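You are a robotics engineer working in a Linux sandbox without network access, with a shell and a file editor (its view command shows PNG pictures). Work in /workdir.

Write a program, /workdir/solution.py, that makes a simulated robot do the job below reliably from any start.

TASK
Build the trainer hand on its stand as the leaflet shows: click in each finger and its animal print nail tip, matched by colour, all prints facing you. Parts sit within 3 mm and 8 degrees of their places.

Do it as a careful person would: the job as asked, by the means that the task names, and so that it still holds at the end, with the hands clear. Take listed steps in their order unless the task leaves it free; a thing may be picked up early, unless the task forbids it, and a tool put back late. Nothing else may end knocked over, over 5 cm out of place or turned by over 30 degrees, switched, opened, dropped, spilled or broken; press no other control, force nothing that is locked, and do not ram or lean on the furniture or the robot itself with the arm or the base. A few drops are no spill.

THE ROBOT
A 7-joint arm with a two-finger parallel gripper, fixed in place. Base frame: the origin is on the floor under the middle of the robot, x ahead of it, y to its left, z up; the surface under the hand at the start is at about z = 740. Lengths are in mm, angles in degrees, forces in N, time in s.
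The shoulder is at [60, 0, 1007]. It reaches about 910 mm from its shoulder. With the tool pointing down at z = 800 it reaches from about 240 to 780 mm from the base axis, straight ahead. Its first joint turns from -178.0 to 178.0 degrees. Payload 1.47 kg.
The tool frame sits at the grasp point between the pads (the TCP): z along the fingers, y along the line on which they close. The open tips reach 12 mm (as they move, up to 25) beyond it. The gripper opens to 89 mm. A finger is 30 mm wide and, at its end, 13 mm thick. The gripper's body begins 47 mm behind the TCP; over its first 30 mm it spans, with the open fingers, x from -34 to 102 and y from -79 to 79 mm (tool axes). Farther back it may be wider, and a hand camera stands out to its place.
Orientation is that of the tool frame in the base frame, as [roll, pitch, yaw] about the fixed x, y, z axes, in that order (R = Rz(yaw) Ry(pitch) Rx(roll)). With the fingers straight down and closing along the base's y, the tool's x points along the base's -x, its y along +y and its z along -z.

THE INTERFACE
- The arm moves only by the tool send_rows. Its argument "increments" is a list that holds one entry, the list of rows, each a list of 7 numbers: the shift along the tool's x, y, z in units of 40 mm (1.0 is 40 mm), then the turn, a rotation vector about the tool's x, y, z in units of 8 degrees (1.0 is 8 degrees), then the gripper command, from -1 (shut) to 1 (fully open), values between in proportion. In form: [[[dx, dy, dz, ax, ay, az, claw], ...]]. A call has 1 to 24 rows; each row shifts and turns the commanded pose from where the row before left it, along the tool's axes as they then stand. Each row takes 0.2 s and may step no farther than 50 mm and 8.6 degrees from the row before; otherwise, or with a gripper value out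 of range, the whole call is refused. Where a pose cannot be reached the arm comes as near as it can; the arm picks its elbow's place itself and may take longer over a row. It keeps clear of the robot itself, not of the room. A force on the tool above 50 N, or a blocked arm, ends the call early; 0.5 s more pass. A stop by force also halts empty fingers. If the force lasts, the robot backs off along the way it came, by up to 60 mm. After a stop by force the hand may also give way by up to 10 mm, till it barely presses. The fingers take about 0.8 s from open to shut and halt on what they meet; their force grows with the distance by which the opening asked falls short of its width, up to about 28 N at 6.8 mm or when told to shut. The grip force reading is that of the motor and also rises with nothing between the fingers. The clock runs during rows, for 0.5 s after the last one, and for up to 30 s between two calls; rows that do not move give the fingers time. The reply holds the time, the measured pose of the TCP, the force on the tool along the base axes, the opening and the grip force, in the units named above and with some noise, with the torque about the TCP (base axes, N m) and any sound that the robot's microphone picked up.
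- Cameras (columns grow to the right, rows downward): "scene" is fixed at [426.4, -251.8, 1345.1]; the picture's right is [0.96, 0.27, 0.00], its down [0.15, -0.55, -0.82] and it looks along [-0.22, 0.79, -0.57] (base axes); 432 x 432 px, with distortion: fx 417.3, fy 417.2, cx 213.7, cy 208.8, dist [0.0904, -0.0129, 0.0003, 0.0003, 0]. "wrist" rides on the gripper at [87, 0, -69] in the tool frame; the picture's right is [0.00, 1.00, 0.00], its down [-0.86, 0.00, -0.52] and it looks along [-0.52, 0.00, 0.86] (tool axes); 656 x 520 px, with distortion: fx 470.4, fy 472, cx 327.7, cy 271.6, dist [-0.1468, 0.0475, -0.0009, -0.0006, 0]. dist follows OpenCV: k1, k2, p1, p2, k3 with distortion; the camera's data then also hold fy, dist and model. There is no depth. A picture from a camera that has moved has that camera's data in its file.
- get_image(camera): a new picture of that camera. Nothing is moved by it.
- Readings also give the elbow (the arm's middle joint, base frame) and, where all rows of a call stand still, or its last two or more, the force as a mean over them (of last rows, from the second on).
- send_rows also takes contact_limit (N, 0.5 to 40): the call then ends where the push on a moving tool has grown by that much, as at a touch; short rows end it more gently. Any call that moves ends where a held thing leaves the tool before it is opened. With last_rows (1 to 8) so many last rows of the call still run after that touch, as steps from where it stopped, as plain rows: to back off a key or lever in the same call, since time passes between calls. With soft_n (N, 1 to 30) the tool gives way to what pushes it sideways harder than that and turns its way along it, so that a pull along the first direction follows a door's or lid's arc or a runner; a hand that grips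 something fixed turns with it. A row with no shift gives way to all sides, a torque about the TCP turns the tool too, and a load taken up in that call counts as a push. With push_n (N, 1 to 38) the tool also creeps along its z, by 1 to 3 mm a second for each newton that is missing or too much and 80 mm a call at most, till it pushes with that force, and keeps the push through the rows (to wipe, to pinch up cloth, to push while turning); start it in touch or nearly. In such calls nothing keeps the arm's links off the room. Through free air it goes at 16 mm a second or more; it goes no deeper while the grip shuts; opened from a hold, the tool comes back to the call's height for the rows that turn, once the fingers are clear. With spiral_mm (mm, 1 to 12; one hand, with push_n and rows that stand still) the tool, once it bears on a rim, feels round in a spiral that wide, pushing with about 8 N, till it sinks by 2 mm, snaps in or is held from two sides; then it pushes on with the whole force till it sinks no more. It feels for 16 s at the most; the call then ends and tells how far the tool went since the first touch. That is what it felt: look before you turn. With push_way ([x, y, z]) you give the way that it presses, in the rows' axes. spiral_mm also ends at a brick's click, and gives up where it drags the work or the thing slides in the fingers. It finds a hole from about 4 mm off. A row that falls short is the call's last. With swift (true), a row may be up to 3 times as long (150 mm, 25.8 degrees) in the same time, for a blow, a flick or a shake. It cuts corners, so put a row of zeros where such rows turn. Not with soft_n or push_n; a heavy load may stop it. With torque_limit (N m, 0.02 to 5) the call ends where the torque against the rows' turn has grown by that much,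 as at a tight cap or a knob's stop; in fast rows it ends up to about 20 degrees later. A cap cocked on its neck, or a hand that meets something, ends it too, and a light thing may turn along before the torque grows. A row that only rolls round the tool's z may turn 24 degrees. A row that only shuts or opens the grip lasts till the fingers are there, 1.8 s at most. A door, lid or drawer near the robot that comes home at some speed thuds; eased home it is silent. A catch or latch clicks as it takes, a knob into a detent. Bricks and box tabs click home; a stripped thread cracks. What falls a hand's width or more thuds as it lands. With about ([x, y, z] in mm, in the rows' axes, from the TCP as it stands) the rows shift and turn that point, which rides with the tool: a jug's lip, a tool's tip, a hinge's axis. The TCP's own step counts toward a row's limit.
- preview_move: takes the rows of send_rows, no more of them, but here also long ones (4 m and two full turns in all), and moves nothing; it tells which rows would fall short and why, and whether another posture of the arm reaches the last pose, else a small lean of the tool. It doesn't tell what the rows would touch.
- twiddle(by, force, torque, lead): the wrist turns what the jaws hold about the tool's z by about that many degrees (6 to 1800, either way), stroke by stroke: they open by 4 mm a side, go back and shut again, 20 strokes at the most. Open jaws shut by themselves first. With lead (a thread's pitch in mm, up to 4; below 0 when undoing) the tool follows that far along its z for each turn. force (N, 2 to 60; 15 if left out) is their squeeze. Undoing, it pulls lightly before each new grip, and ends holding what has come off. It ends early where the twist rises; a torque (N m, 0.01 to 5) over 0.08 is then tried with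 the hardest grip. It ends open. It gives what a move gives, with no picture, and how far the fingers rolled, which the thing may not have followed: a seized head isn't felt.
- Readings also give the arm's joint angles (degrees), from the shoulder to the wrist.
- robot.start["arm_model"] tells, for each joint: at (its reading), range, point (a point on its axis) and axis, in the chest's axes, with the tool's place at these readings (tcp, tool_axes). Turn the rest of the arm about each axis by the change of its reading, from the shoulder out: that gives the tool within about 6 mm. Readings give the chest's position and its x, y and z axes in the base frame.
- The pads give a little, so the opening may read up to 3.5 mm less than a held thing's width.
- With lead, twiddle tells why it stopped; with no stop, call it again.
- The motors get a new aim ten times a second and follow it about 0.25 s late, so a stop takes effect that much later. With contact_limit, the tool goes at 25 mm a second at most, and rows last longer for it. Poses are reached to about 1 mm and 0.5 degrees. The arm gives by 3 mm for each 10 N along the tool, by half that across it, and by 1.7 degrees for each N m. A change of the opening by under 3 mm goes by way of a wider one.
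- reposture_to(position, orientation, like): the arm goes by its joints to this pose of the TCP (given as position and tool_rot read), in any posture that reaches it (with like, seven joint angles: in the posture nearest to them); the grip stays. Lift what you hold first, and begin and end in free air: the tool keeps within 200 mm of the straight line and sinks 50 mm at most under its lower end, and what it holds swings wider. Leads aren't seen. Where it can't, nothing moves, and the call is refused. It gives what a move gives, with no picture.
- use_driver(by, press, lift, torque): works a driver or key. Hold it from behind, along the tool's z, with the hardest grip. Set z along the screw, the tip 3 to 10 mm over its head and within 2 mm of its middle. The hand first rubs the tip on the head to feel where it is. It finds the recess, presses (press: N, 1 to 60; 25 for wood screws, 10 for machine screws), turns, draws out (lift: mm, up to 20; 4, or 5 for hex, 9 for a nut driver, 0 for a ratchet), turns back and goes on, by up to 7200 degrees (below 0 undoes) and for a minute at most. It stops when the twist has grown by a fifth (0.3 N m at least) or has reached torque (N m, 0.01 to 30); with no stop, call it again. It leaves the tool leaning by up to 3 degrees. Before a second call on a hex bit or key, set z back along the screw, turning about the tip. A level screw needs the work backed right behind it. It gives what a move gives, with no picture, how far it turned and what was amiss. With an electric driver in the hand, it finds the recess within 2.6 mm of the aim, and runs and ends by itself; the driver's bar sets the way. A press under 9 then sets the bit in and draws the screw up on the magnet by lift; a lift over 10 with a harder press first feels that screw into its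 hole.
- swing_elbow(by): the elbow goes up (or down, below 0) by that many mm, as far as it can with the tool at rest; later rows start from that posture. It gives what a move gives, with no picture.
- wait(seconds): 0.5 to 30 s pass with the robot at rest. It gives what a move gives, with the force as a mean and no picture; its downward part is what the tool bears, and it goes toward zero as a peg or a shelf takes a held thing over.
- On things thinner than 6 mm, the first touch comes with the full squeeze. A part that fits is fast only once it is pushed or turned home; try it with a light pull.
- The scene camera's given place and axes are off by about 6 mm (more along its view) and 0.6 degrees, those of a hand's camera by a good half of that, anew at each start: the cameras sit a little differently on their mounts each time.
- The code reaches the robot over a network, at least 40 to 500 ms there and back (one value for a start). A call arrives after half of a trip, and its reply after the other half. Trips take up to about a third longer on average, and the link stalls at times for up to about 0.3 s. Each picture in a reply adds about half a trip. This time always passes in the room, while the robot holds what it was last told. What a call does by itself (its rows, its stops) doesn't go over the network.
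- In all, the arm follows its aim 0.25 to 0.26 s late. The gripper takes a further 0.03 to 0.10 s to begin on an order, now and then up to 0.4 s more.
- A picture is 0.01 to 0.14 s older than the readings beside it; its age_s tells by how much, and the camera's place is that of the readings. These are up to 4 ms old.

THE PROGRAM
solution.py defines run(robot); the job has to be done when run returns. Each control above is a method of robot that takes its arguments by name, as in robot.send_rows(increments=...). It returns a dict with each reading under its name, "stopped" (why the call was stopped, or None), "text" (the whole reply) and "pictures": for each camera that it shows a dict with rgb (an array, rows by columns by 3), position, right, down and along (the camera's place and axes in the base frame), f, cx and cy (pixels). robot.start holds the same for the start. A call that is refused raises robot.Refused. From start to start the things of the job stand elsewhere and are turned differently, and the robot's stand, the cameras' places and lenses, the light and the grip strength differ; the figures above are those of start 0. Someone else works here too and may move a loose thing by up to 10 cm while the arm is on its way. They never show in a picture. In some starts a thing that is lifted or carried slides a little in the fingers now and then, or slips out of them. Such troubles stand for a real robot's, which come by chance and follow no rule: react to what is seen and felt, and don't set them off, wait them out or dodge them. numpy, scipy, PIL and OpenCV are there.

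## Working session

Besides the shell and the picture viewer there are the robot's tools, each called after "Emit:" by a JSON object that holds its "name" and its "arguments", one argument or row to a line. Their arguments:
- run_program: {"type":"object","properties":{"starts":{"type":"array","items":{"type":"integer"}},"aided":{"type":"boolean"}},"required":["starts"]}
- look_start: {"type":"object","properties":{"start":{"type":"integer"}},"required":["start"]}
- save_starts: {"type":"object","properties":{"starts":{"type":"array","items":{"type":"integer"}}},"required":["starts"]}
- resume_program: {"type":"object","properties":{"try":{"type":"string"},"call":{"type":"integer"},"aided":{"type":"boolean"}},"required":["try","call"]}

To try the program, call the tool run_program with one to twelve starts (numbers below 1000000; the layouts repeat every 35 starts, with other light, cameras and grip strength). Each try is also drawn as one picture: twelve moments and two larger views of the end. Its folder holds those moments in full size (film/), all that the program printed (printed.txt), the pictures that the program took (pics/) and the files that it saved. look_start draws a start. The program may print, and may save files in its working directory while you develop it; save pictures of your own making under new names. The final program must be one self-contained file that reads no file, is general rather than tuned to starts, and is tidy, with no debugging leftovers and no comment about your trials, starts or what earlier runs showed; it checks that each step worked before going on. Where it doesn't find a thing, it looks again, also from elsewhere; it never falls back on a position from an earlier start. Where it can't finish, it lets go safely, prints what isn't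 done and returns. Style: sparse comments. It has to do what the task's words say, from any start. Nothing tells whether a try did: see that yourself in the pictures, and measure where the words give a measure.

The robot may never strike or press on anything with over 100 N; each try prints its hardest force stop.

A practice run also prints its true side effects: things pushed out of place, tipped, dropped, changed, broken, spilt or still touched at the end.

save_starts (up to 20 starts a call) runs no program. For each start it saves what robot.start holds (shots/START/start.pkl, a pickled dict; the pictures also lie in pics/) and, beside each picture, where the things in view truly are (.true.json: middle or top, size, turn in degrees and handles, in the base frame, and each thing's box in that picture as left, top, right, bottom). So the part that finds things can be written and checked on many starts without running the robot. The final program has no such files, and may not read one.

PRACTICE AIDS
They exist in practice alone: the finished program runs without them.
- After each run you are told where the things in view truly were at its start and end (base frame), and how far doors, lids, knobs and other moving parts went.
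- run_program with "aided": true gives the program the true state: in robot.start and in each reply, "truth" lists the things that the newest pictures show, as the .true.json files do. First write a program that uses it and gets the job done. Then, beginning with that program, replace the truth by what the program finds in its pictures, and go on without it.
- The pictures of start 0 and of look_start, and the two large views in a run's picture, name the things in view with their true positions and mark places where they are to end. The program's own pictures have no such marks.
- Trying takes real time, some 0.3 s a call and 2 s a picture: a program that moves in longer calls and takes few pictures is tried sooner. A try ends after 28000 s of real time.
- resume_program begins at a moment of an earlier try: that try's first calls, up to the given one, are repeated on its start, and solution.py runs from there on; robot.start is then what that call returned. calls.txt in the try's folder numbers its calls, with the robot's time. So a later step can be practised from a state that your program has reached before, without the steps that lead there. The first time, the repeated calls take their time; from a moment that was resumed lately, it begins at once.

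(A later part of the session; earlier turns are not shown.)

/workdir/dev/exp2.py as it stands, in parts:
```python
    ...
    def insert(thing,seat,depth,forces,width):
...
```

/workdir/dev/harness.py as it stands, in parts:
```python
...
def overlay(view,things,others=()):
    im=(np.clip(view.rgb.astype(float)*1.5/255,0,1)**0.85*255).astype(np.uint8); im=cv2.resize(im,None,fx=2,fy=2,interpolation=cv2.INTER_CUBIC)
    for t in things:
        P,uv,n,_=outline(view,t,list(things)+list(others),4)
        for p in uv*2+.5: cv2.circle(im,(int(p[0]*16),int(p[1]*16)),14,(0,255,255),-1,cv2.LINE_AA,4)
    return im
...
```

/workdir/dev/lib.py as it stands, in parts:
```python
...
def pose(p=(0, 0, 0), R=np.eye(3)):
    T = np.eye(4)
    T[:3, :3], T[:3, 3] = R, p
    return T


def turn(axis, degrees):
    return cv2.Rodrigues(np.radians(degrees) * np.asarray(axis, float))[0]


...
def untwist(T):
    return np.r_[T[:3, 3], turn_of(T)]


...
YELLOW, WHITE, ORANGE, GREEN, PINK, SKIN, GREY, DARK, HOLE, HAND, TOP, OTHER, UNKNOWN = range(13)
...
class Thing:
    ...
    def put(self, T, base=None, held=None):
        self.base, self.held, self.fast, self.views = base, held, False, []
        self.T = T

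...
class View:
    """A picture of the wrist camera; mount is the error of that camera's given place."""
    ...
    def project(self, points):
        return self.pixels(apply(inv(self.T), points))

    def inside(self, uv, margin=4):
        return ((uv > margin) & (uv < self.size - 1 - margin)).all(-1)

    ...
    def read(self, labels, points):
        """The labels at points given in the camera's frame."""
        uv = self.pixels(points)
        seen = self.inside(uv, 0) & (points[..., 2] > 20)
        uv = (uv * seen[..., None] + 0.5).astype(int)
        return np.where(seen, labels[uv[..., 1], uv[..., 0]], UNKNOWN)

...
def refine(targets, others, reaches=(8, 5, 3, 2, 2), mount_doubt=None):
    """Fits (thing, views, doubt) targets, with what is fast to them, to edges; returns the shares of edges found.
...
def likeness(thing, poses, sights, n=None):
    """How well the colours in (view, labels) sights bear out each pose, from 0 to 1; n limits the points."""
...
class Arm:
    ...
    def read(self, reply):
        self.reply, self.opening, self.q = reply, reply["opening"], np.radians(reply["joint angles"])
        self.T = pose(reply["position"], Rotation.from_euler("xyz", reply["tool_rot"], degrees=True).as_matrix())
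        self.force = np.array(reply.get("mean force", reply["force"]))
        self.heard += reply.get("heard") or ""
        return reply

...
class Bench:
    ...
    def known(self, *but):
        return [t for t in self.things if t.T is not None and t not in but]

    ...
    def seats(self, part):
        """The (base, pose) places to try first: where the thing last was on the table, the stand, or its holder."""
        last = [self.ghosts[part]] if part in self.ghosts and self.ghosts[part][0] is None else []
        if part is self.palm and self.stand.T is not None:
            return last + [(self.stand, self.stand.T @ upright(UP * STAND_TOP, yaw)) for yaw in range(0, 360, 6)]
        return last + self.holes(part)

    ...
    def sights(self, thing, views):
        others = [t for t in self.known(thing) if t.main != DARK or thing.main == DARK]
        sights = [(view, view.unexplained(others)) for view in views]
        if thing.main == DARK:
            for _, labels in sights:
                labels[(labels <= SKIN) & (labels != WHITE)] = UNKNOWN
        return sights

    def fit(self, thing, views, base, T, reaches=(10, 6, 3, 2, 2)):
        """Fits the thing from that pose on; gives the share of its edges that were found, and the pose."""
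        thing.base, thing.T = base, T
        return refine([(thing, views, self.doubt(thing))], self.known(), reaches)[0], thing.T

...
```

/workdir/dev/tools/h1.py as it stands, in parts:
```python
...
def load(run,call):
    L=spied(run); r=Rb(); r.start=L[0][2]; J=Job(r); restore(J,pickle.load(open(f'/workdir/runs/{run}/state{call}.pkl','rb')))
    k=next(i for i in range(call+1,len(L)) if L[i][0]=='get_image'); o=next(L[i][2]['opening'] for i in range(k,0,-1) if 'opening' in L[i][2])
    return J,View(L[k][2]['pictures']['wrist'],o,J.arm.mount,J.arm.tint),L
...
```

```bash
cd /workdir/dev; cat src/g_job.py; cat devrun.py; cat build.sh
```

```text
# ---------------------------------------------------------------- the job

SURVEY = [(610, 80, 100), (610, 55, 100), (610, 30, 100), (470, 40, 90), (470, 70, 90)]
PEG_PLAY = 6.0
TRIES = 12


class Job:
    def __init__(self, robot):
        self.arm, self.bench, self.table = Arm(robot), Bench(), None
        self.load = self.rest = None
        self.surveys, self.stale, self.clues = 0, True, []
        self.part, self.tool = self.bench.palm, None
        self.setbacks, self.failed, self.parked, self.errands = Counter(), [], 0, {}
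        self.fingers = [self.bench.fingers[c] for c in (YELLOW, WHITE, PINK, GREEN, ORANGE)]
        self.nails = [self.bench.nails[c] for c in (YELLOW, PINK, WHITE, GREEN, ORANGE)]

    # ------------------------------------------------------------ looking

    def go(self, goal):
        done = self.arm.travel(goal, self.bench.hazards(), self.load)
        self.check_load()
        if not done:
            raise Trouble("the arm did not get there")

    def look_at(self, point, azimuth=None, away=220, elevation=80):
        """A picture of the point, from the first of several places that the arm gets to."""
        azimuth = bearing(self.arm.kin.shoulder - point) if azimuth is None else azimuth
        for farther, steeper, aside in product((0, 70, 150), (0, 15, 30), (0, 35, -35)):
            goal = looking(point, azimuth + aside, elevation + steeper, away + farther)
            cloud, ends = self.bench.hazards(), self.arm.kin.postures(goal)
            if ends and self.arm.gap(goal, ends[0], cloud, self.load) > 25 and self.arm.route(goal, cloud, self.load):
                self.go(goal)
                return self.arm.picture()
        raise Trouble("there is no place to look from")

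    def survey(self):
        """Looks over the whole table, each time from other places, and finds what is not known."""
        arm, bench = self.arm, self.bench
        aside, self.surveys = (0, 9, -9)[self.surveys % 3], self.surveys + 1
        first = self.table is None
        if first or not self.load:
            arm.line(arm.kin.drawn_in(shifted(arm.aim, UP * max(TABLE + 360 - arm.aim[2, 3], 0) * first)))
            arm.width = OPEN
        views = []
        for r, azimuth, elevation in SURVEY:
            point = heading(azimuth + aside) * r + [arm.kin.shoulder[0], 0, TABLE]
            if arm.travel(looking(point, azimuth + aside + 180, elevation, 450), bench.hazards(), self.load):
                views.append(arm.picture())
            self.check_load()
        if len(views) < 3:
            raise Trouble("the table could not be looked over")
        if first:
            arm.tint[:] = table_tint(views)
            bench.calibrate(views)
        self.table = Table(views)
        large = [thing for thing in bench.things if thing not in bench.nails]
        clues, self.clues = self.clues, []
        for thing in large:
            if thing.T is not None and not (thing.held or thing.fast) and bench.inspect(thing, views) < 0.4:
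                bench.lose(thing)
        for thing in large:
            if thing.T is None and not thing.fast:
                bench.locate(thing, views + clues, self.table.spots)
                bench.join()
            if first and thing is bench.finger_holder:
                bench.calibrate(views)
        if not bench.known():
            raise Trouble("no part of the kit is in sight")
        bench.room = self.table.obstacles(views, [t for t in bench.known() if not t.held])
        if bench.stand.T is not None and not bench.stand.fast:
            self.look_at_stand()
        elif bench.stand.T is not None and any(part.T is None for part in self.fingers + self.nails):
            self.check_hand()
        if first:
            bench.calibrate(views)
        self.find_nails(views + clues)
        self.stale = False

    def look_at_stand(self):
        stand = self.bench.stand
        view = self.look_at(apply(stand.T, UP * STAND_PEG))
        self.confirm(stand, view)
        stand.T = upright(stand.T[:3, 3], peg_yaw(view, stand.T))
        stand.views += [view]

    def check_hand(self):
        """Looks at the hand from the front: fitted parts have to show in their places, and lost ones may."""
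        bench, palm = self.bench, self.bench.palm
        view = self.look_at(apply(palm.T, [-10, 0, 130]), bearing(palm.T[:, 1]), 280, 45)
        self.confirm(palm, view)
        for part in self.fingers + self.nails:
            base, seat = bench.home(part)
            if part.fast and not bench.shows(part, view):
                part.fast, self.part = False, part
                self.give_up_on(part, f"the {part.name} does not show in its place")
            if part.T is None and not part.fast and self.in_place(base):
                part.put(base.T @ seat, base)
                if not bench.shows(part, view) or bench.inspect(part, [view]) < 0.3:
                    part.put(None)

    def find_nails(self, views):
        bench, holder = self.bench, self.bench.tip_holder
        lost = [nail for nail in bench.things if nail in bench.nails and nail.T is None and not nail.fast]
        if lost and holder.T is not None:
            view = self.look_at(apply(holder.T, UP * 35), bearing(-holder.T[:, 1]), 260, 55)
            self.confirm(holder, view)
            lost = [nail for nail in lost if not bench.locate(nail, [view], self.table.spots[:0])]
        for nail in lost:
            bench.locate(nail, views, self.table.spots)

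    def confirm(self, thing, view, look_alikes=False):
        """Refits the thing to the view, which has to show it, unless it sits on the hand, where it may be hidden."""
        if thing.base and thing.base.root is self.bench.palm:
            self.confirm(thing.base, view)
            before = thing.T
            if self.bench.inspect(thing, [view]) < 0.4:
                thing.T = before
        elif self.bench.inspect(thing, [view], look_alikes) < 0.27:
            self.clues = [view]
            self.give_up_on(thing, f"the {thing.name} is not where it was")

    def give_up_on(self, thing, why):
        """Forgets the thing's place, so that it is looked for anew."""
        self.bench.lose(thing)
        self.stale = True
        raise Trouble(why)

    def glance(self):
        """A picture from where the arm is, which also tells whether anything in it was moved."""
        view = self.arm.picture()
        for thing in self.bench.gone(view):
            self.give_up_on(thing, f"the {thing.name} was moved")
        return view

    # ------------------------------------------------------------ handling

    def check_load(self):
        if self.load and self.arm.opening < 0.4 * self.load.held.width:
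            part, self.load, self.tool = self.load, None, None
            part.put(None)
            self.give_up_on(part, f"the {part.name} slipped out")

    def widest(self, part, tool, grasp):
        """The widest opening round the part that still has room."""
        cloud = self.bench.cloud(part)
        for play in (14, 10, 7, 5)[int(grasp.width < 50):]:
            if min(hand_gap(shifted(tool, UP * z), grasp.width + 2 * play, cloud) for z in (0, 20, HOVER)) > 4:
                break
        else:
            play = PLAY
        return min(grasp.width + 2 * min(play, 14 - 8 * grasp.touch), OPEN)

    def approach(self, part, grasp, choose):
        """Goes over the part and looks closely, till the grasp then chosen is the one that the hand is over."""
        home = self.bench.home(part)[0]
        for _ in range(4):
            self.tool = tool = part.T @ grasp.T
            self.arm.width = self.widest(part, tool, grasp)
            self.go(shifted(tool, UP * HOVER))
            self.tool, view = None, self.glance()
            self.confirm(part, view, True)
            if part.base is home:
                part.T = upright(part.T[:3, 3], bearing(home.T[:, 0]))
            grasp, self.tool = choose(), tool
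            if grasp is None:
                break
            if alike(tool, part.T @ grasp.T):
                return grasp
        raise Trouble(f"a closer look shows no way to grip the {part.name}")

    def head_for(self, tool):
        """Notes the pose that the tool is about to go down to, where the arm as it stands must have room."""
        self.tool, q = tool, self.arm.kin.track(tool, self.arm.q, relax=0)
        if q is None or self.arm.kin.links_gap(q, self.bench.cloud()) < 7:
            raise Trouble("the arm has no room")

    def take(self, part, grasp, choose):
        arm, grasp = self.arm, self.approach(part, grasp, choose)
        tool = part.T @ grasp.T
        self.head_for(tool)
        arm.width = opening = self.widest(part, tool, grasp)
        arm.settle(shifted(tool, UP * 30))
        if not arm.line(shifted(tool, UP * (1 + 4 * grasp.touch)), 5, contact_limit=3):
            self.give_up_on(part, f"the jaws met something on their way to the {part.name}")
        if grasp.touch:
            arm.settle(shifted(tool, UP * 4))
            arm.line(shifted(tool, -UP * 4), 0.7, contact_limit=1.5)
        else:
            arm.settle(tool)
        arm.grip(0, 2)
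        if not grasp.width - 4 - 0.04 * grasp.width < arm.opening < grasp.width + 3 or arm.opening < 1:
            arm.grip(opening)
            self.give_up_on(part, f"the jaws missed the {part.name}")
        centred = pose(Y * -(inv(arm.T) @ tool)[1, 3]) @ inv(arm.T) @ part.T
        self.load, self.rest, grasp.T = part, part.T, inv(centred)
        if part is self.bench.palm:
            self.bench.stand.put(self.bench.stand.T)
        part.put(centred, held=grasp)

    def let_go(self, base=None, seat=None):
        """Leaves the held part in the base's seat, or where it is, and draws the jaws off upwards."""
        arm, part = self.arm, self.load
        opening, by_wrist = self.widest(part, arm.T, part.held), part is self.bench.palm and not part.held.square
        part.put(base.T @ seat if base else arm.T @ part.T, base)
        self.load = self.tool = None
        self.bench.join()
        arm.grip(opening)
        arm.line(arm.aim @ pose(-UP * 50 * by_wrist), 10)
        arm.line(shifted(arm.aim, UP * HOVER), 10, 2)
        return arm.picture()

    def pick(self, part, grasp):
        """Lifts the part, or presses it home if it sits in its own seat already."""
        home, seat = self.bench.home(part)
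        seated = part.base is home
        self.take(part, grasp, lambda: next((move[0] for move in self.moves(part)), None))
        if seated:
            return self.set_down(home, seat, True)
        self.arm.line(shifted(self.arm.aim, UP * HOVER), 10)
        self.check_load()

    def depth(self, base):
        """How far the held part goes into the base."""
        return 0 if base is None else STAND_PEG - STAND_TOP if base is self.bench.stand else -self.load.mesh.V[:, 2].min()

    def over(self, base, seat, height):
        """The tool's pose with the held part that high over a seat of the base, or of the table."""
        return shifted(base.T @ seat if base else seat, UP * height) @ inv(self.load.T)

    def height(self, base, seat):
        return self.arm.T[2, 3] - self.over(base, seat, 0)[2, 3]

    def check_grip(self, view):
        """Refits the held part; one that seems to have slid is looked at again, with less behind it in the picture."""
        arm, bench, part = self.arm, self.bench, self.load
        before, points, eye = part.T, part.cloud, CAMERA[:3, 3]
        rays = cKDTree(unit(points - eye))

        def clutter(T):
            return (rays.query(unit(apply(inv(T), bench.cloud()) - eye), distance_upper_bound=0.05)[0] < 1).sum()

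        share = bench.inspect(part, [view])
        if (share < 0.3 or norm(part.cloud - points, axis=1).max() > 2) and clutter(arm.aim):
            part.T = before
            aside = [shifted(arm.aim, UP * 20 + 60 * heading(azimuth)) for azimuth in range(0, 360, 45)]
            self.go(next((T for T in sorted(aside, key=clutter) if arm.route(T, bench.hazards(), part)), arm.aim))
            share = bench.inspect(part, [arm.picture()])
        part.T = part.T if share > 0.3 else before
        part.held.T = inv(part.T)
        return share > 0.3

    def place(self, base, T):
        """Brings the held part over its place, looks at both and sets it down."""
        arm, bench, part = self.arm, self.bench, self.load
        seat, depth = inv(base.T) @ T if base else T, self.depth(base)
        self.tool = planned = self.over(base, seat, 0)
        self.go(self.over(base, seat, depth + 25))
        self.tool, view = None, self.glance()
        if base:
            self.confirm(base, view)
            if not alike(planned, self.over(base, seat, 0)):
                return
        edge_on, self.tool = part in bench.nails and part.held.square, planned
        if not edge_on and not self.check_grip(view) and base:
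            raise Trouble(f"the {part.name} does not sit well in the jaws")
        if not self.feasible(base, seat):
            raise Trouble(f"the {part.name} can't be set down as it sits in the jaws")
        if distance(arm.aim, self.over(base, seat, depth + 25)) > 6 or angle(arm.aim, self.over(base, seat, 0)) > 6:
            self.go(self.over(base, seat, depth + 25))
        self.head_for(self.over(base, seat, 0))
        if arm.line(self.over(base, seat, depth + 4), 5, contact_limit=3) and base:
            arm.settle(self.over(base, seat, depth + 3), 0.5)
        if base and not part.held.square and part not in bench.nails:
            self.feel_in(base, seat)
            self.leave(base, seat, False)
        else:
            self.set_down(base, seat, base is bench.home(part)[0] and part is not bench.palm)

    def feasible(self, base, seat):
        return self.planner(self.load).effort(base.T @ seat if base else seat, self.load.held, 0.1) < np.inf

    def feel_in(self, base, seat):
        """Wiggles a part that could swivel in the jaws into its seat, to be dropped there short of the click."""
        arm, part, depth = self.arm, self.load, self.depth(base)
        end = max(self.planner(part).tool_at(base.T @ seat, part.held)[2, 3] - self.over(base, seat, 0)[2, 3], 4)
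        twists = [yaw * self.feasible(base, spun(seat, yaw)) for yaw in (0, 6, 12, 12, 6, 0, -6, -12, -12, -6)]
        for k, offset in enumerate((0 * X, Y, -Y, X, -X)):
            aside = shifted(seat, offset * depth / 6)
            if k:
                arm.line(shifted(arm.aim, UP * (depth + 3 - self.height(base, seat))), 3)
                arm.settle(self.over(base, aside, depth + 3), 0.5)
            arm.line(self.over(base, aside, end), 3, contact_limit=3)
            for way in (1, -1, 1):
                height, path = self.height(base, seat), [arm.aim]
                if not max(depth - 7, end + 1) < height < depth + 2.5:
                    break
                for i, z in enumerate(np.arange(height, end, -0.35)):
                    fade = min((z - end) / 5, 1)
                    wiggled = spun(shifted(aside, heading(75 * i * way) * fade * depth / 10), twists[i * way % 10] * fade)
                    path += between(path[-1], self.over(base, wiggled, z))
                arm.follow(path[1:], contact_limit=8)
            self.check_load()
            if not depth - 6 < self.height(base, seat) < depth + 2.5:
                break
        if self.height(base, seat) > depth - 6:
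            raise Trouble(f"the {part.name} did not go in")

    def press(self, force, rows=4, **options):
        self.arm.stay(rows, push_n=force, push_way=(-self.arm.aim[2, :3]).tolist(), **options)

    def holds(self):
        """Whether the held part resists a light pull."""
        start = self.arm.aim
        held_back = not self.arm.line(shifted(start, UP * 6), 2, contact_limit=1.6)
        self.arm.line(start, 2, 1)
        return held_back

    def set_down(self, base, seat, clicks):
        """Lowers the held part onto the table or into the seat, where it may have to be pressed till it clicks."""
        arm, part, depth = self.arm, self.load, self.depth(base)
        arm.heard, free = "", arm.force[2] < 2.5

        def snapped():
            return "snap" in arm.heard

        for below in (2, 6, 12):
            free = free and arm.line(self.over(base, seat, -below), 3, contact_limit=3) and not snapped()
        self.check_load()
        if free or self.height(base, seat) > depth + (10 if base else 15):
            self.stale = True
            raise Trouble(f"the {part.name} did not come down where it should")
        if base and self.height(base, seat) > 2.5 and not snapped():
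            self.press(8, 8, **{"spiral_mm": 3} if self.height(base, seat) > depth - 2.5 else {})
        if clicks and not snapped():
            self.press(14)
        if arm.force[2] > 2.5:
            self.press(1)
        self.check_load()
        fast = clicks and (snapped() or (self.height(base, seat) < 2.5 and self.holds()))
        if base and not fast and (clicks or self.height(base, seat) > 3):
            self.stale |= part is self.bench.palm
            raise Trouble(f"the {part.name} did not go in")
        self.leave(base, seat, fast)

    def leave(self, base, seat, fast):
        part, view = self.load, self.let_go(base, seat)
        part.fast = fast
        self.confirm(part, view, base is None)

    def back_off(self):
        """Draws the tool up and out of whatever it is in."""
        arm = self.arm
        arm.take_aim()
        if arm.gap(arm.aim, arm.q, self.bench.cloud(), self.load) < 15 or arm.T[2, 3] < TABLE + 300:
            with suppress(Trouble):
                arm.line(shifted(arm.aim, UP * 30), 10)
                arm.line(arm.kin.drawn_in(shifted(arm.aim, UP * 20)), 20)
            arm.take_aim()

    # ------------------------------------------------------------ the steps

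    def front(self):
        """The yaw at which the prints face the robot across the table's edge."""
        return self.table.yaw + wrap(bearing(self.bench.stand.T[:, 3]) - 90 - self.table.yaw) / 2

    def in_place(self, part):
        return self.bench.stand.fast or part.base is self.bench.stand if part is self.bench.palm else part.fast

    def planner(self, part):
        return Planner(self.bench, self.table, self.arm, part, self.failed)

    def moves(self, part, goals=None):
        """The moves that bring the part home, or to its holder while its home is not ready."""
        bench = self.bench
        base, seat = bench.home(part)
        if part.T is None or (part is bench.palm and base.T is None):
            return []
        if part is bench.palm and abs(wrap(bearing(base.T[:, 0]) - self.front())) > 90:
            base.T = spun(base.T, 180)
        ready = part is bench.palm or (self.in_place(base) and base.T is not None)
        waiting = [] if part.base else bench.holes(part, (0, 180))
        goals = goals or self.errands.get(part) or ([(base, base.T @ seat)] if ready else waiting)
        planner = self.planner(part)
        if goals and part.base is base:
            grasp = planner.easiest(goals[0][1], [grasp for grasp in top_grasps(bench, part) if grasp.square])
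            return [(grasp, *goals[0])] * bool(grasp)
        return planner.plan(goals, self.rest if part.held else part.T) if goals else []

    def step(self, parts):
        """Does the next thing towards fitting one of the parts; False if there is no way for any."""
        for part in parts:
            moves = self.moves(part)
            if moves:
                self.part, (grasp, base, T) = part, moves[0]
                self.setbacks[part] += 0.25
                self.place(base, T) if part.held else self.pick(part, grasp)
                return True
        return False

    def shut_in(self):
        """The fingers that could not be fetched once the palm is on its stand, or only by way of their holder."""
        bench = self.bench
        left = [finger for finger in self.fingers if finger.T is not None and not finger.fast]
        before = [(thing, thing.T, thing.base) for thing in [bench.palm] + left]
        bench.palm.put(upright(apply(bench.stand.T, UP * STAND_TOP), self.front()), bench.stand)
        for _ in range(len(left)):
            ways = ((finger, [base for _, base, _ in self.moves(finger)]) for finger in left)
            finger = next((finger for finger, way in ways if way and bench.finger_holder not in way), None)
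            if finger is None:
                break
            finger.put(bench.palm.T @ bench.home(finger)[1], bench.palm)
            left.remove(finger)
        for thing, T, base in before:
            thing.put(T, base)
        return left

    def make_way(self, part):
        """Sends a finger that stands in the part's way to another hole; False if that doesn't help."""
        holder = self.bench.finger_holder
        for other in [finger for finger in self.fingers if finger.base is holder and finger is not part]:
            T = other.T
            for _, hole in self.bench.holes(other):
                other.T = hole
                helps, other.T = distance(hole, T) > 10 and self.moves(part), T
                if helps:
                    self.errands = {other: [(holder, hole), (holder, spun(hole, 180))]}
                    return self.step([other])
        return False

    def fetch_first(self):
        """Does the next thing towards standing the shut-in fingers in their holder; False if there is none."""
        self.errands, self.parked = {}, self.parked + 1
        return self.parked < 2 * TRIES and any(self.step([part]) or self.make_way(part) for part in self.shut_in())

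    def face_front(self):
        """Turns the stand by the palm, which then goes back to the middle of its play on the peg."""
        arm, bench, stand, palm = self.arm, self.bench, self.bench.stand, self.bench.palm
        self.part, planner = stand, self.planner(palm)
        by = wrap(self.front() - bearing(stand.T[:, 0]))

        def effort(grasp):
            outward = (spun(palm.T, by / 2) @ grasp.T)[:2, 0] @ unit(palm.T[:2, 3])
            return grasp.cost - 5 * outward + max(planner.effort(spun(palm.T, k * by), grasp) for k in (0, 0.5, 1))

        grasp = min(top_grasps(bench, palm), key=effort)
        if effort(grasp) == np.inf:
            raise Trouble("there is no room to turn the stand")
        self.take(palm, grasp, lambda: grasp)
        axis, start, over = pose(stand.T[:3, 3]), arm.aim, by + np.sign(by) * PEG_PLAY
        for yaws in (np.linspace(0, over, int(abs(over) / 5) + 2), np.linspace(over, by, 4)):
            if not arm.follow([spun(axis, yaw) @ inv(axis) @ start for yaw in np.r_[yaws, yaws[-1]]]):
                break
        stand.T = spun(stand.T, bearing((arm.T @ palm.T)[:, 0]) - bearing(stand.T[:, 0]))
        self.confirm(palm, self.let_go(*bench.home(palm)))

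    def advance(self):
        """Does the next thing that is to be done; False when nothing is left that can be done."""
        bench, palm = self.bench, self.bench.palm
        todo = [[part for part in parts if not self.in_place(part) and self.setbacks[part] < TRIES
                 and (part is palm or self.in_place(bench.home(part)[0]))] for parts in ([palm], self.fingers, self.nails)]
        parts = next((parts for parts in todo if parts), [])
        if self.stale:
            self.survey()
        elif self.load:
            if self.setbacks[self.load] >= TRIES or not self.step([self.load]):
                self.put_down()
        elif bench.stand.T is None:
            self.setbacks[palm] += 2
            self.stale = True
            return self.setbacks[palm] < TRIES
        elif parts == [palm] and self.fetch_first():
            pass
        elif self.in_place(palm) and self.askew() and self.setbacks[bench.stand] < 3:
            self.face_front()
        elif not parts:
            if self.in_place(palm):
                self.part, self.arm.width = palm, OPEN
                self.check_hand()
            return False
        elif not self.step(parts):
            self.setbacks.update(parts * 2)
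            self.stale = True
        return True

    def askew(self):
        built = any(finger.fast for finger in self.fingers)
        return abs(wrap(self.front() - bearing(self.bench.stand.T[:, 0]))) > (30 if built else 12)

    def put_down(self):
        """Puts the held part into its holder or on a free place."""
        self.part = part = self.load
        self.setbacks[part] += 1
        moves = self.moves(part, self.bench.holes(part, (0, 180)) + self.planner(part).clearings(self.rest))
        if moves and self.setbacks[part] < 2 * TRIES:
            return self.place(*moves[0][1:])
        self.arm.line(shifted(self.arm.aim, UP * (TABLE - self.arm.aim[2, 3])), 10, contact_limit=3)
        self.let_go()
        self.give_up_on(part, f"the {part.name} was put down where the arm was")

    def build(self):
        for _ in range(30 * TRIES):
            try:
                if not self.advance():
                    break
            except Trouble as trouble:
                print("Setback:", trouble)
                self.setbacks[self.part] += 1
                self.failed += [self.tool] * (self.tool is not None)
                self.tool, self.errands = None, {}
                self.back_off()
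            if self.setbacks[self.part] > 3 * TRIES:
                break
        self.back_off()
        left = [part.name for part in [self.bench.palm] + self.fingers + self.nails if not self.in_place(part)]
        print("Not fitted: " + ", ".join(left) if left else "The hand is built.")


def run(robot):
    Job(robot).build()
from harness import *
import lib,os,traceback
OUT=None
def log(*a): print(*a,file=OUT,flush=True)
def fm(x,d=1): return '['+' '.join('%.*f'%(d,v) for v in x)+']'
def instrument():
    n=[0]
    oi=Bench.inspect
    def inspect(s,t,views,look_alikes=False):
        T0=t.T; m0=t.middle; r=oi(s,t,views,look_alikes)
        if len(views)==1:
            n[0]+=1
            try:
                im=overlay(views[0],[t],s.known()); c=np.clip(views[0].pixels(apply(views[0].parent(t),t.middle))*2,[300,300],[1012,740]).astype(int)
                cv2.imwrite('o%03d.jpg'%n[0],im[c[1]-300:c[1]+300,c[0]-300:c[0]+300][::-1,::-1,::-1])
            except Exception as e: log('overlay',e)
        log('   see#%d %s %.2f d%s r%s'%(n[0],t.name,r,fm(t.middle-m0),fm(turn_of(inv(T0)@t.T))),'held' if t.held else '')
        return r
    Bench.inspect=inspect
    ol=Bench.locate
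    def locate(s,t,*a,**k):
        r=ol(s,t,*a,**k); log('   locate',t.name,r and (fm(t.middle,0),round(bearing(t.T[:,0])),fm(t.T[2,:3],2),t.base and t.base.name)); return r
    Bench.locate=locate
    om=Job.moves
    def moves(s,p,*a,**k):
        t0=time.time(); r=om(s,p,*a,**k)
        if getattr(s,'dry',0): return r
        if not p.held or not r or time.time()-t0>4: log(' plan',p.name,[('%s t%d w%.0f c%.1f'%(b.name if b else 'table',np.degrees(np.arccos(-g.T[2,2])),g.width,g.cost)) for g,b,T in r],'%.1fs'%(time.time()-t0))
        return r
    Job.moves=moves
    osh=Job.shut_in
    def shut_in(s):
        s.dry=1; t0=time.time(); r=osh(s); s.dry=0; log(' shut_in',[p.name for p in r],'%.0fs'%(time.time()-t0)); return r
    Job.shut_in=shut_in
    def wrapm(name):
        o=getattr(Job,name)
        def f(s,*a,**k):
            log('%s %s @%.0fs call %d'%(name.upper(),' '.join(x.name for x in (s.load,)+a if isinstance(x,Thing)),s.arm.reply['clock'],s.arm.robot.n))
            if s.table is not None: pickle.dump(state_of(s),open('state%d.pkl'%s.arm.robot.n,'wb'))
            try: return o(s,*a,**k)
            except Trouble as e: log('  !! TROUBLE',e,brief(s.arm)); raise
            finally:
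                if name=='survey' and s.table is not None: pickle.dump(({t.name:(t.T,t.base and t.base.name) for t in s.bench.things},s.table,s.bench.room,s.arm.mount),open('bench%d.pkl'%s.surveys,'wb'))
        setattr(Job,name,f)
    for name in('survey','take','place','face_front','check_hand','put_down'): wrapm(name)
    of=Arm.follow
    def follow(s,path,**o):
        r=of(s,path,**o)
        if o: s.peak=[v for k,v in s.reply.items() if k.startswith('hardest')]
        if o or not r or (len(path)<=3 and s.width==0 and all(T is path[0] for T in path) and s.reply['gripper_force']>5 and getattr(s,'_w',1)!=0):
            log('     ',{k:v for k,v in o.items() if k!='push_way'},'dz%.1f'%(s.T[2,3]-path[-1][2,3]),*(['pk',str(s.peak[0])[:5]] if o and s.peak else []),brief(s))
        s._w=s.width
        return r
    Arm.follow=follow
def run(robot):
    global OUT
    OUT=open('out.txt','w'); robot=Spy(robot); instrument(); t0=time.time()
    J=Job(robot)
    try: J.build()
    except Exception: log(traceback.format_exc()); print(traceback.format_exc()[-600:])
    B=J.bench
    for t in B.fingers+B.nails:
        if t.fast and t.T is not None: log('  rel',t.name,fm(untwist(inv(B.home(t)[1])@t.local)))
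    log('END real %.0fs cpu %.0fs'%(time.time()-t0,time.process_time()))
#!/bin/bash
cd /workdir/dev; cat src/*.py > lib.py
```

View /tmp/m.jpg

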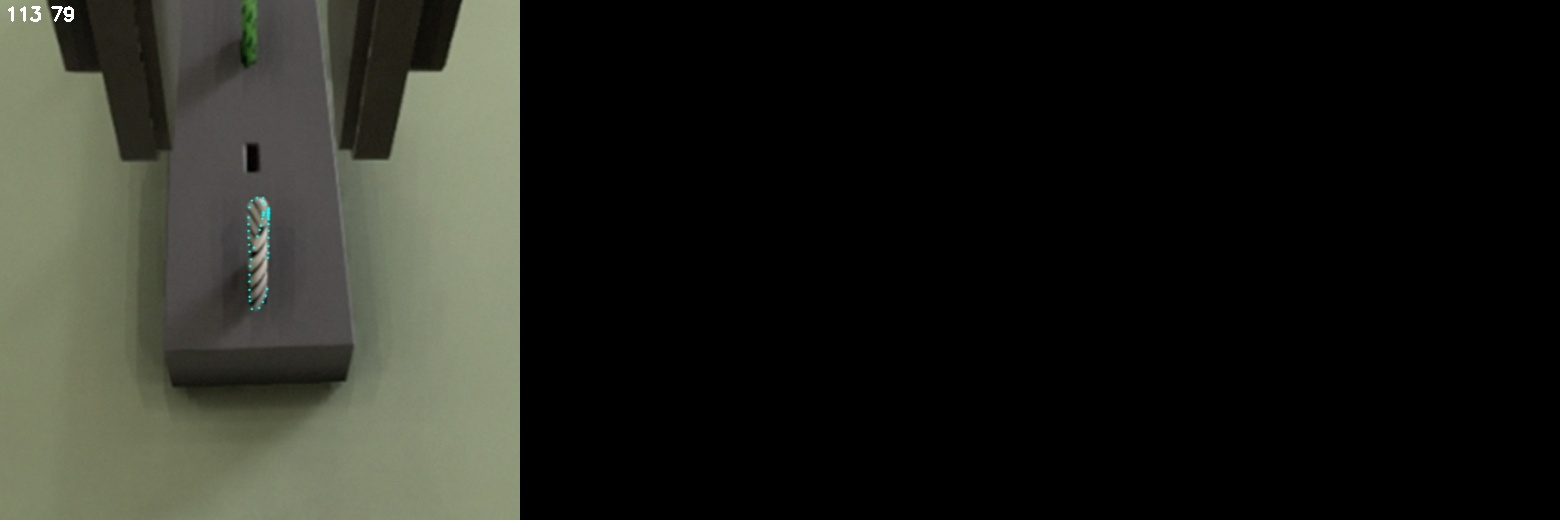

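```bash
cd /workdir; ls; ls tries 2>/dev/null | tail -8; cat /tmp/lg; cat /tmp/h1.py; cat /tmp/om; cat dev/sub.py; cat dev/harness.py
```

```text
dev
pics
runs
shots
solution.py
start0
#!/bin/bash
# lg run from to : compact log (routine lines dropped unless ALL=1)
grep -n "" /workdir/runs/$1/out.txt | sed -n "${2:-1},${3:-99999}p" | { if [ -z "$ALL" ]; then grep -v -E "see#[0-9]+ .* 0\.[6-9][0-9] d\[-?[01]\.[0-9] -?[01]\.[0-9] -?[01]\.[0-9]\] r\[-?[0-3]\.[0-9] -?[0-3]\.[0-9] -?[0-4]\.[0-9]\]|contact_limit': 3\} dz-?[01]\.[0-9] .*\{\}$|'push_n': 1\}"; else cat; fi; } | sed -E "s/,? ?.hardest press.*//; s/ f\[[^]]*\] m\[[^]]*\]//; s/'stopped': 'stopped in row ([0-9]+): (.{0,16})[^']*'?/stop\1 \2/; s/\{'contact_limit': ([0-9.]+)\}/cl\1/; s/ +/ /g; s/ nail tip/N/g; s/ finger//g; s/-0\.0([] ])/0\1/g; s/([[ ])0\.0([] ])/\10\2/g; s/^([0-9]+): +[^A-Z!]/ \x01&/; s/^ \x01[0-9]+: +/ /; s/['(){}]//g; s/ \]/]/g" | cut -c1-${W:-140}
from harness import *
import lib
def load(run,call):
    L=spied(run); r=Rb(); r.start=L[0][2]; J=Job(r); restore(J,pickle.load(open(f'/workdir/runs/{run}/state{call}.pkl','rb')))
    k=next(i for i in range(call+1,len(L)) if L[i][0]=='get_image'); o=next(L[i][2]['opening'] for i in range(k,0,-1) if 'opening' in L[i][2])
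    return J,View(L[k][2]['pictures']['wrist'],o,J.arm.mount,J.arm.tint),L
class Rb: pass
def crop(view,things,others,t):
    im=overlay(view,things,others); c=np.clip(view.pixels(apply(view.parent(t),t.middle))*2,[260,260],[1052,780]).astype(int)
    return im[c[1]-260:c[1]+260,c[0]-260:c[0]+260][::-1,::-1,::-1]
if __name__=='__main__':
    J,v,L=load('018_start8',371); B,p=J.bench,J.load; T0=p.T; ims=[]
    print(untwist(T0))
    for d in (SQUARE_IN_HAND,np.array([2,1,3,2,3,1.]),IN_HAND):
        out=[]
        for T in [T0]+B.variants(p,[v]):
            p.T=T; s=refine([(p,[v],d)],B.known(),(10,6,3,2,2))[0]; out.append((s,likeness(p,p.T[None],B.sights(p,[v]))[0],p.T)); 
        p.T=T0
        for s,l,T in out: print('%.2f %.2f'%(s,l),apply(T,p.mesh.middle)-p.middle,turn_of(T@inv(T0)))
        print()
        p.T=max(out,key=lambda o:o[0]+.3*o[1])[2]; ims.append(crop(v,[p],B.known(),p)); p.T=T0
    cv2.imwrite('/tmp/m.jpg',np.hstack(ims))
#!/bin/bash
# om cols run:n run:n ...
/tmp/py - "$@" <<'P'
import cv2,sys,numpy as np
c=int(sys.argv[1]); ims=[]
for a in sys.argv[2:]:
    r,ns=a.split(':')
    for n in ns.split(','):
        im=cv2.imread('/workdir/runs/%s/o%03d.jpg'%(r,int(n))); im=cv2.resize(im,(1600//c if c>3 else 520,)*2,interpolation=cv2.INTER_AREA)
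        cv2.putText(im,r[-3:]+' '+n,(5,20),0,.6,(255,255,255),2); ims.append(im)
while len(ims)%c: ims.append(ims[0]*0)
cv2.imwrite('/tmp/m.jpg',np.vstack([np.hstack(ims[i:i+c]) for i in range(0,len(ims),c)]))
P
def sub(p,*pairs):
    p='/workdir/dev/src/'+p; s=open(p).read()
    for a,b in pairs:
        assert s.count(a)==1,(p,a,s.count(a)); s=s.replace(a,b)
    open(p,'w').write(s)
from lib import *
import pickle,time,sys
np.set_printoptions(suppress=True,precision=2,linewidth=200)
CAL=pickle.load(open('/workdir/dev/cal.pkl','rb'))
def truth_cloud(T,skip=()):
    C=[]
    for n,t in T.items():
        if any(s in n for s in skip): continue
        h=np.array(t['size'])/2
        if t['tilt']>30: h=h[[0,2,1]]
        P=box_cloud(-h,h,8 if h.max()<150 else 20)
        if 'leaflet' in n: P=P[P[:,2]<(P[:,1]+h[1])/h[1]*h[2]*1.3-h[2]+15]
        C.append(P@turn(UP,t['yaw']).T+t['centre'])
    return np.vstack(C)
def down(p,yaw): return pose(p,turn(UP,yaw)@np.diag([1.,-1,-1]))
def overlay(view,things,others=()):
    im=(np.clip(view.rgb.astype(float)*1.5/255,0,1)**0.85*255).astype(np.uint8); im=cv2.resize(im,None,fx=2,fy=2,interpolation=cv2.INTER_CUBIC)
    for t in things:
        P,uv,n,_=outline(view,t,list(things)+list(others),4)
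        for p in uv*2+.5: cv2.circle(im,(int(p[0]*16),int(p[1]*16)),14,(0,255,255),-1,cv2.LINE_AA,4)
    return im
def brief(A):
    r=A.reply; extra={k:v for k,v in r.items() if k not in('text','pictures','truth','clock','position','tool_rot','force','moment','opening','gripper_force','joint angles','elbow','chest position','chest axes','mean force','arm_model') and v is not None and not k.startswith('joints allow') and not k.startswith('stopped in') and not k.startswith('hardest') and not k.startswith('stops so')}
    extra={k[:40]:str(v)[:(45 if k=='stopped' and 'as much' in v else 200)] for k,v in extra.items()}
    return '%.0fs p%s f%s m%s o%.1f %s'%(r['clock'],r['position'],A.force.round(1),r['moment'],r['opening'],extra)
class Spy:
    def __init__(s,robot): s._r=robot; s.start=robot.start; s.Refused=robot.Refused; s.n=0; s.f=open('spy.pkl','wb'); s.dump(('start',{},robot.start))
    def dump(s,x):
        r=dict(x[2])
        if 'pictures' in r: r['pictures']={k:dict(p,rgb=cv2.imencode('.png',p['rgb'])[1]) for k,p in r['pictures'].items()}
        pickle.dump((x[0],x[1],r),s.f); s.f.flush()
    def __getattr__(s,n):
        def call(**kw):
            try: r=getattr(s._r,n)(**kw)
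            except s.Refused as e: print('REFUSED',n,str(e)[:150]); raise
            s.n+=1; s.dump((n,kw,r)); return r
        return call
def spied(run):
    import glob
    f=open(glob.glob(f'/workdir/runs/{run}*/spy.pkl')[0],'rb'); L=[]
    while True:
        try: L.append(pickle.load(f))
        except Exception: break
        for p in L[-1][2].get('pictures',{}).values(): p['rgb']=cv2.imdecode(p['rgb'],1)
    return L
def tool_of(r): return pose(r['position'],Rotation.from_euler('xyz',r['tool_rot'],degrees=True).as_matrix())
def views_of(run,mount=None):
    mount=np.eye(4) if mount is None else mount; V=[]; o=89; T={}; tint=np.zeros(3)
    for n,kw,r in spied(run):
        o=r.get('opening',o)
        for t in r.get('truth',[]): T.setdefault(t['name'],t)
        if n=='get_image' and 'wrist' in r['pictures']: V.append(View(r['pictures']['wrist'],o,mount,tint))
    tint[:]=table_tint(V[:5])
    return V,T
def true_things(T):
    out=[]
    def add(n,mesh,Tm,c=None): t=Thing(n,mesh,c); t.T=Tm; out.append(t)
    for n,t in T.items():
        c=np.array(t['centre']); U=upright([*c[:2],740],t['yaw'])
        if n=='hand stand': add(n,stand_mesh(),U)
        if n=='trainer palm': add(n,palm_mesh(),U@pose([14.5,0,0]))
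        if n=='finger holder': add(n,holder_mesh(FINGER_HOLDER),U)
        if n=='tip holder': add(n,holder_mesh(TIP_HOLDER),U)
        for i in range(5):
            if n=='trainer '+FINGER_NAMES[i]:
                m=finger_mesh(i); R=turn(UP,t['yaw'])@turn(X,t['tilt'])
                add(n,m,pose(c-R@(m.middle-[0,0,.6]),R),i)
            if n==PRINT_NAMES[i]+' nail tip': add(n,nail_mesh(i),shifted(U,UP*20),i)
    return out
class Done(BaseException): pass
class Replay:
    class Refused(Exception): pass
    def __init__(s,run,upto=10**9): s.L=spied(run); s.start=s.L[0][2]; s.n=0; s.upto=upto
    def __getattr__(s,n):
        def call(**kw):
            s.n+=1
            if s.n>=min(len(s.L),s.upto+1): raise Done()
            assert s.L[s.n][0]==n,(s.n,n,s.L[s.n][0]); return s.L[s.n][2]
        return call
def state_of(J):
    return dict(things={t.name:(t.local,t.base and t.base.name,t.held,t.fast) for t in J.bench.things},table=J.table,room=J.bench.room.astype(np.float32),mount=J.arm.mount.copy(),tint=J.arm.tint,
        load=J.load and J.load.name,rest=J.rest,aim=J.arm.aim,width=J.arm.width,reply={k:v for k,v in J.arm.reply.items() if k not in('pictures','text','truth')},surveys=J.surveys,failed=J.failed)
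def restore(J,S):
    by={t.name:t for t in J.bench.things}
    for n,(T,b,h,f) in S['things'].items(): t=by[n]; t.local,t.base,t.held,t.fast=T,by.get(b),h,f
    J.table,J.bench.room,J.arm.tint,J.load,J.rest,J.surveys=S['table'],S['room'],S['tint'],by.get(S['load']),S['rest'],S['surveys']
    J.failed=S.get('failed',[]); J.stale=False; J.arm.mount[:]=S['mount']; J.arm.read(S['reply']); J.arm.aim,J.arm.width=S['aim'],S['width']; return J
```

```bash
cd /workdir/dev; ls ../runs | tail -8; n=$(grep -n "see#79" ../runs/022_start113/out.txt | cut -d: -f1); ALL=1 /tmp/lg 022_start113 $((n-4)) $((n+50))
```

```text
020_start109
020_start111
020_start113
020_start134
021_start134
022_start113
023_start101
023_start113bash: 358
364
365
366: arithmetic syntax error in expression (error token is "364
365
366")
```

```bash
cd /workdir/dev; ALL=1 /tmp/lg 022_start113 352 400; ls ../runs/022_start113/*.pkl | tail -30 | xargs -n1 basename | tr '\n' ' '
```

```text
 push_n: 1 dz0.0 1258s p[319.3, 339.5, 953.9] o2.6 
 see#76 palm 0.73 d[0 -0.1 -0.1] r[0 0.0 -0.1] 
 see#77 little 0.55 d[-0.4 -0.4 0] r[-1.3 -0.3 0.5] 
 see#78 cheetahN 0.72 d[-0.2 0 0] r[-0.6 0.1 1.1] 
 plan zebraN [index t0 w3 c0.0] 0.5s
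357:TAKE zebraN @1262s call 823
 see#79 zebraN 0.85 d[-2.5 -1.4 0.1] r[0.3 -0.2 0.6] 
 plan zebraN [index t0 w3 c0.0] 0.3s
 cl3 dz1.9 1279s p[467.5, 393.4, 807.4] o22.9 
  dz-0.6 1286s p[466.0, 393.7, 803.9] o2.7 
  dz0 1288s p[465.7, 392.0, 849.5] o0.1 stop5 the held thing l
363:SURVEY @1290s call 838
 see#79 holder 0.76 d[-0.7 -0.4 0.4] r[0 -0.1 0.5] 
 see#79 tip holder 0.70 d[-1.9 -0.6 0.1] r[0 0 0.2] 
 see#79 palm 0.69 d[0.4 -0.3 0.8] r[-0.1 0.2 0] 
367:CHECK_HAND @1306s call 850
 see#80 palm 0.79 d[0.9 0 -0.4] r[0 -0.2 0] 
 see#81 tip holder 0.97 d[-1.5 -0.7 -0.7] r[0.1 -0.1 0.1] 
 locate zebraN False
 locate zebraN [471 397 755], 166, [-0.02 0.55 -0.84], None
 plan zebraN [] 0.1s
 plan snakeN [ring t0 w3 c0.0] 0.5s
374:TAKE snakeN @1329s call 856
 see#82 snakeN 0.81 d[0.1 -0.5 0.1] r[0.4 0.2 -2.4] 
 plan snakeN [ring t0 w3 c0.0] 0.3s
 cl3 dz-0.1 1354s p[499.7, 331.5, 804.6] o23.8 
  dz0.2 1359s p[498.9, 331.3, 803.9] o2.9 
379:PLACE snakeN ring @1361s call 868
 see#83 palm 0.78 d[-0.9 -0.4 -0.1] r[0 0.2 0] 
 see#84 ring 0.91 d[0.3 0.1 0.1] r[0.3 0.2 -2.0] 
 cl3 dz0.4 1370s p[299.5, 359.2, 983.4] o2.9 
 cl3 dz6.1 1377s p[300.5, 358.7, 976.1] o2.9 stop4 the force on the
 push_n: 8 dz-4.4 1379s p[301.1, 359.5, 971.7] o2.9 heard: snap
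 push_n: 1 dz-0.1 1381s p[300.9, 359.3, 971.6] o2.9 
 see#85 palm 0.78 d[0 0.1 -0.2] r[0 0 -0.2] 
 see#86 ring 0.54 d[-0.2 -0.1 0] r[-0.6 -0.4 -0.2] 
 see#87 snakeN 0.44 d[0.1 -0.4 0] r[-0.5 -0.2 1.3] 
 plan zebraN [] 0.2s
 plan tigerN [middle t0 w3 c0.0] 0.6s
391:TAKE tigerN @1385s call 884
 see#88 tigerN 0.77 d[-1.7 -1.0 0] r[-0.1 -0.1 -1.1] 
 plan tigerN [middle t0 w3 c0.0] 0.3s
 cl3 dz-0.7 1402s p[530.9, 268.6, 804.0] o23.0 
  dz-0.4 1407s p[531.2, 269.5, 803.3] o2.8 
396:PLACE tigerN middle @1409s call 897
 see#89 palm 0.75 d[0 -0.1 0] r[0 0.1 -0.1] 
 see#90 middle 0.76 d[0 -0.6 -0.1] r[-0.9 -0.9 -2.0] 
 cl3 dz0.6 1420s p[282.1, 378.9, 991.9] o2.8 
 cl3 dz6.5 1427s p[282.9, 378.9, 984.8] o2.8 stop4 the force on the
state630.pkl state641.pkl state653.pkl state661.pkl state675.pkl state693.pkl state711.pkl state723.pkl state739.pkl state748.pkl state765.pkl state779.pkl state792.pkl state806.pkl state82.pkl state823.pkl state838.pkl state850.pkl state856.pkl state868.pkl state884.pkl state897.pkl state913.pkl state925.pkl state936.pkl state947.pkl state95.pkl state958.pkl state969.pkl state980.pkl 
```

```bash
cd /workdir/dev; cat > /tmp/z1.py <<'E'
import sys; sys.path.insert(0,'/tmp')
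from h1 import *
J,v,L=load('022_start113',856); B=J.bench
ks=[i for i in range(850,857) if L[i][0]=='get_image']; print(ks)
k=ks[-1]; v=View(L[k][2]['pictures']['wrist'],L[k-1][2]['opening'],J.arm.mount,J.arm.tint)
n=B.nails[WHITE]; n.put(None)
S=B.sights(n,[v]); opts=B.seats(n)
sc=likeness(n,np.array([T for _,T in opts]),S); print(sc,[T[:3,3] for _,T in opts])
for b,T in opts:
    s,T2=B.fit(n,[v],b,T); print(s,likeness(n,T2[None],S),untwist(inv(T)@T2))
b,T=opts[int(np.argmin([norm(T[:2,3]-[468,395]) for _,T in opts]))]
n.put(T,b)
pal=np.array([[255,255,0],[255,255,255],[255,128,0],[0,200,0],[255,0,200],[220,170,140],[128,128,128],[40,40,40],[0,0,0],[0,0,90],[120,150,110],[0,0,255],[90,0,0]],np.uint8)
c=v.project(n.middle).astype(int); 
im=overlay(v,[n],B.known()); lab=cv2.resize(pal[S[0][1]],None,fx=2,fy=2,interpolation=0)
sl=np.s_[2*c[1]-130:2*c[1]+130,2*c[0]-130:2*c[0]+130]
cv2.imwrite('/tmp/m.jpg',cv2.resize(np.hstack([im[sl],lab[sl]])[::-1,::-1,::-1],None,fx=2,fy=2))
E
/tmp/py /tmp/z1.py
```

```text
[850, 853, 856]
[0.06 0.   0.  ] [array([464.65, 394.23, 758.88]), array([481.73, 363.11, 758.89]), array([515.9 , 300.87, 758.91])]
0.24242424242424243 [0.07] [ 0.16  0.16 -0.05  0.02  0.15 -0.44]
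0.0 [0.] [ 0.03 -0.01 -0.   -0.01 -0.01 -0.04]
0.0 [0.] [ 0.09 -0.08  0.02 -0.01 -0.02 -0.01]
```

View /tmp/m.jpg

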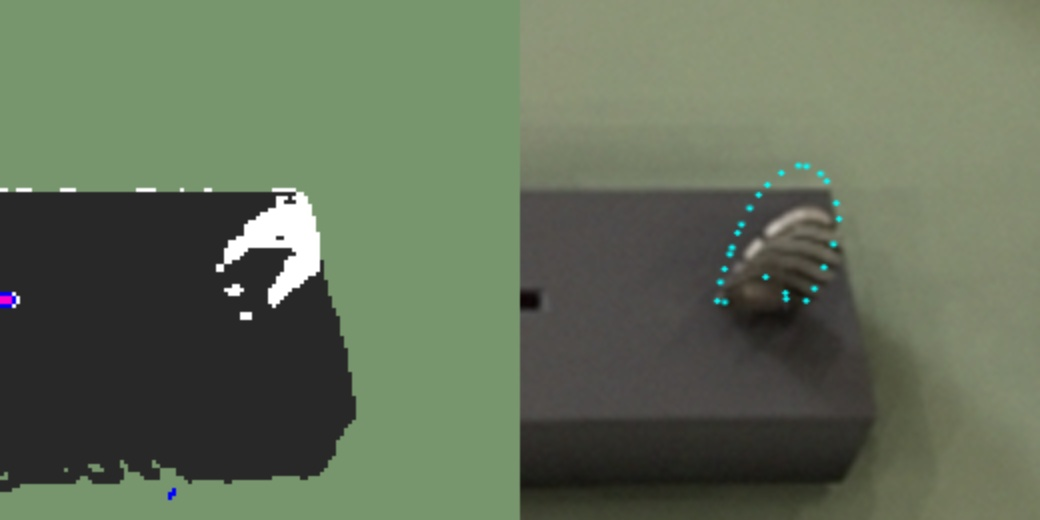

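```bash
cd /workdir/dev; ls ../runs/022_start113 | grep -v -E "^o[0-9]+|^state" ; cat > /tmp/z2.py <<'E'
exec(open('/tmp/z1.py').read().split('for b,T in opts:')[0])
b,T=opts[0]
V=[v]
for k in range(925,len(L)):
    if L[k][0]=='get_image':
        w=View(L[k][2]['pictures']['wrist'],next(L[i][2]['opening'] for i in range(k,0,-1) if 'opening' in L[i][2]),J.arm.mount,J.arm.tint)
        if w.inside(w.project(T[:3,3]),30) and norm(w.T[:3,3]-T[:3,3])<330: V.append(w); print(k,w.T[:3,3]-T[:3,3])
for ax,ay in product((0,13,-13,24),(0,13,-13)):
    T1=T@pose(-UP*3.5)@pose(R=turn(X,ax)@turn(Y,ay))@pose(UP*3.5)
    n.put(T1,b); l=likeness(n,T1[None],S)
    s=refine([(n,V[:1],np.array([2,2,1,6,6,6.]))],B.known(),(10,6,3,2,2))[0]
    print(ax,ay,l,'%.2f'%s,likeness(n,n.T[None],S),untwist(inv(T)@n.T))
E
/tmp/py /tmp/z2.py
```

```text
bench1.pkl
bench2.pkl
bench3.pkl
bench4.pkl
bench5.pkl
bench6.pkl
bench7.pkl
bench8.pkl
bench9.pkl
calls.txt
film
film.png
out.txt
pics
printed.txt
solution.py
spy.pkl
[850, 853, 856]
[0.06 0.   0.  ] [array([464.65, 394.23, 758.88]), array([481.73, 363.11, 758.89]), array([515.9 , 300.87, 758.91])]
0 0 [0.06] 0.21 [0.1] [-0.98 -0.09  0.07 -0.65  0.52 -0.05]
0 13 [0.02] 0.12 [0.03] [-0.47 -0.35  0.09 -0.52 14.07  0.22]
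0 -13 [0.14] 0.38 [0.18] [  0.32  -0.67  -0.02  -0.88 -14.18  -0.83]
13 0 [0.04] 0.15 [0.05] [-1.02 -0.32 -0.06 13.66  1.81  0.26]
13 13 [0.01] 0.16 [0.02] [-0.23 -0.04 -0.15 13.63 13.69  1.58]
13 -13 [0.1] 0.22 [0.1] [ -1.4   -0.64  -0.16  12.85 -12.74  -1.42]
-13 0 [0.1] 0.53 [0.12] [  0.34   0.46  -0.06 -12.27  -0.21  -0.47]
-13 13 [0.01] 0.27 [0.03] [ -0.12   1.01  -0.15 -13.13  12.52  -1.28]
-13 -13 [0.06] 0.23 [0.07] [ -0.34   0.04  -0.14 -11.72 -12.12   2.05]
24 0 [0.03] 0.10 [0.03] [-0.49 -1.73 -0.24 23.77  0.61  0.2 ]
24 13 [0.] 0.03 [0.] [ 0.82 -0.99 -0.43 24.19 12.72  2.62]
24 -13 [0.06] 0.15 [0.07] [ -1.96  -1.31  -0.34  23.89 -12.11  -2.38]
```

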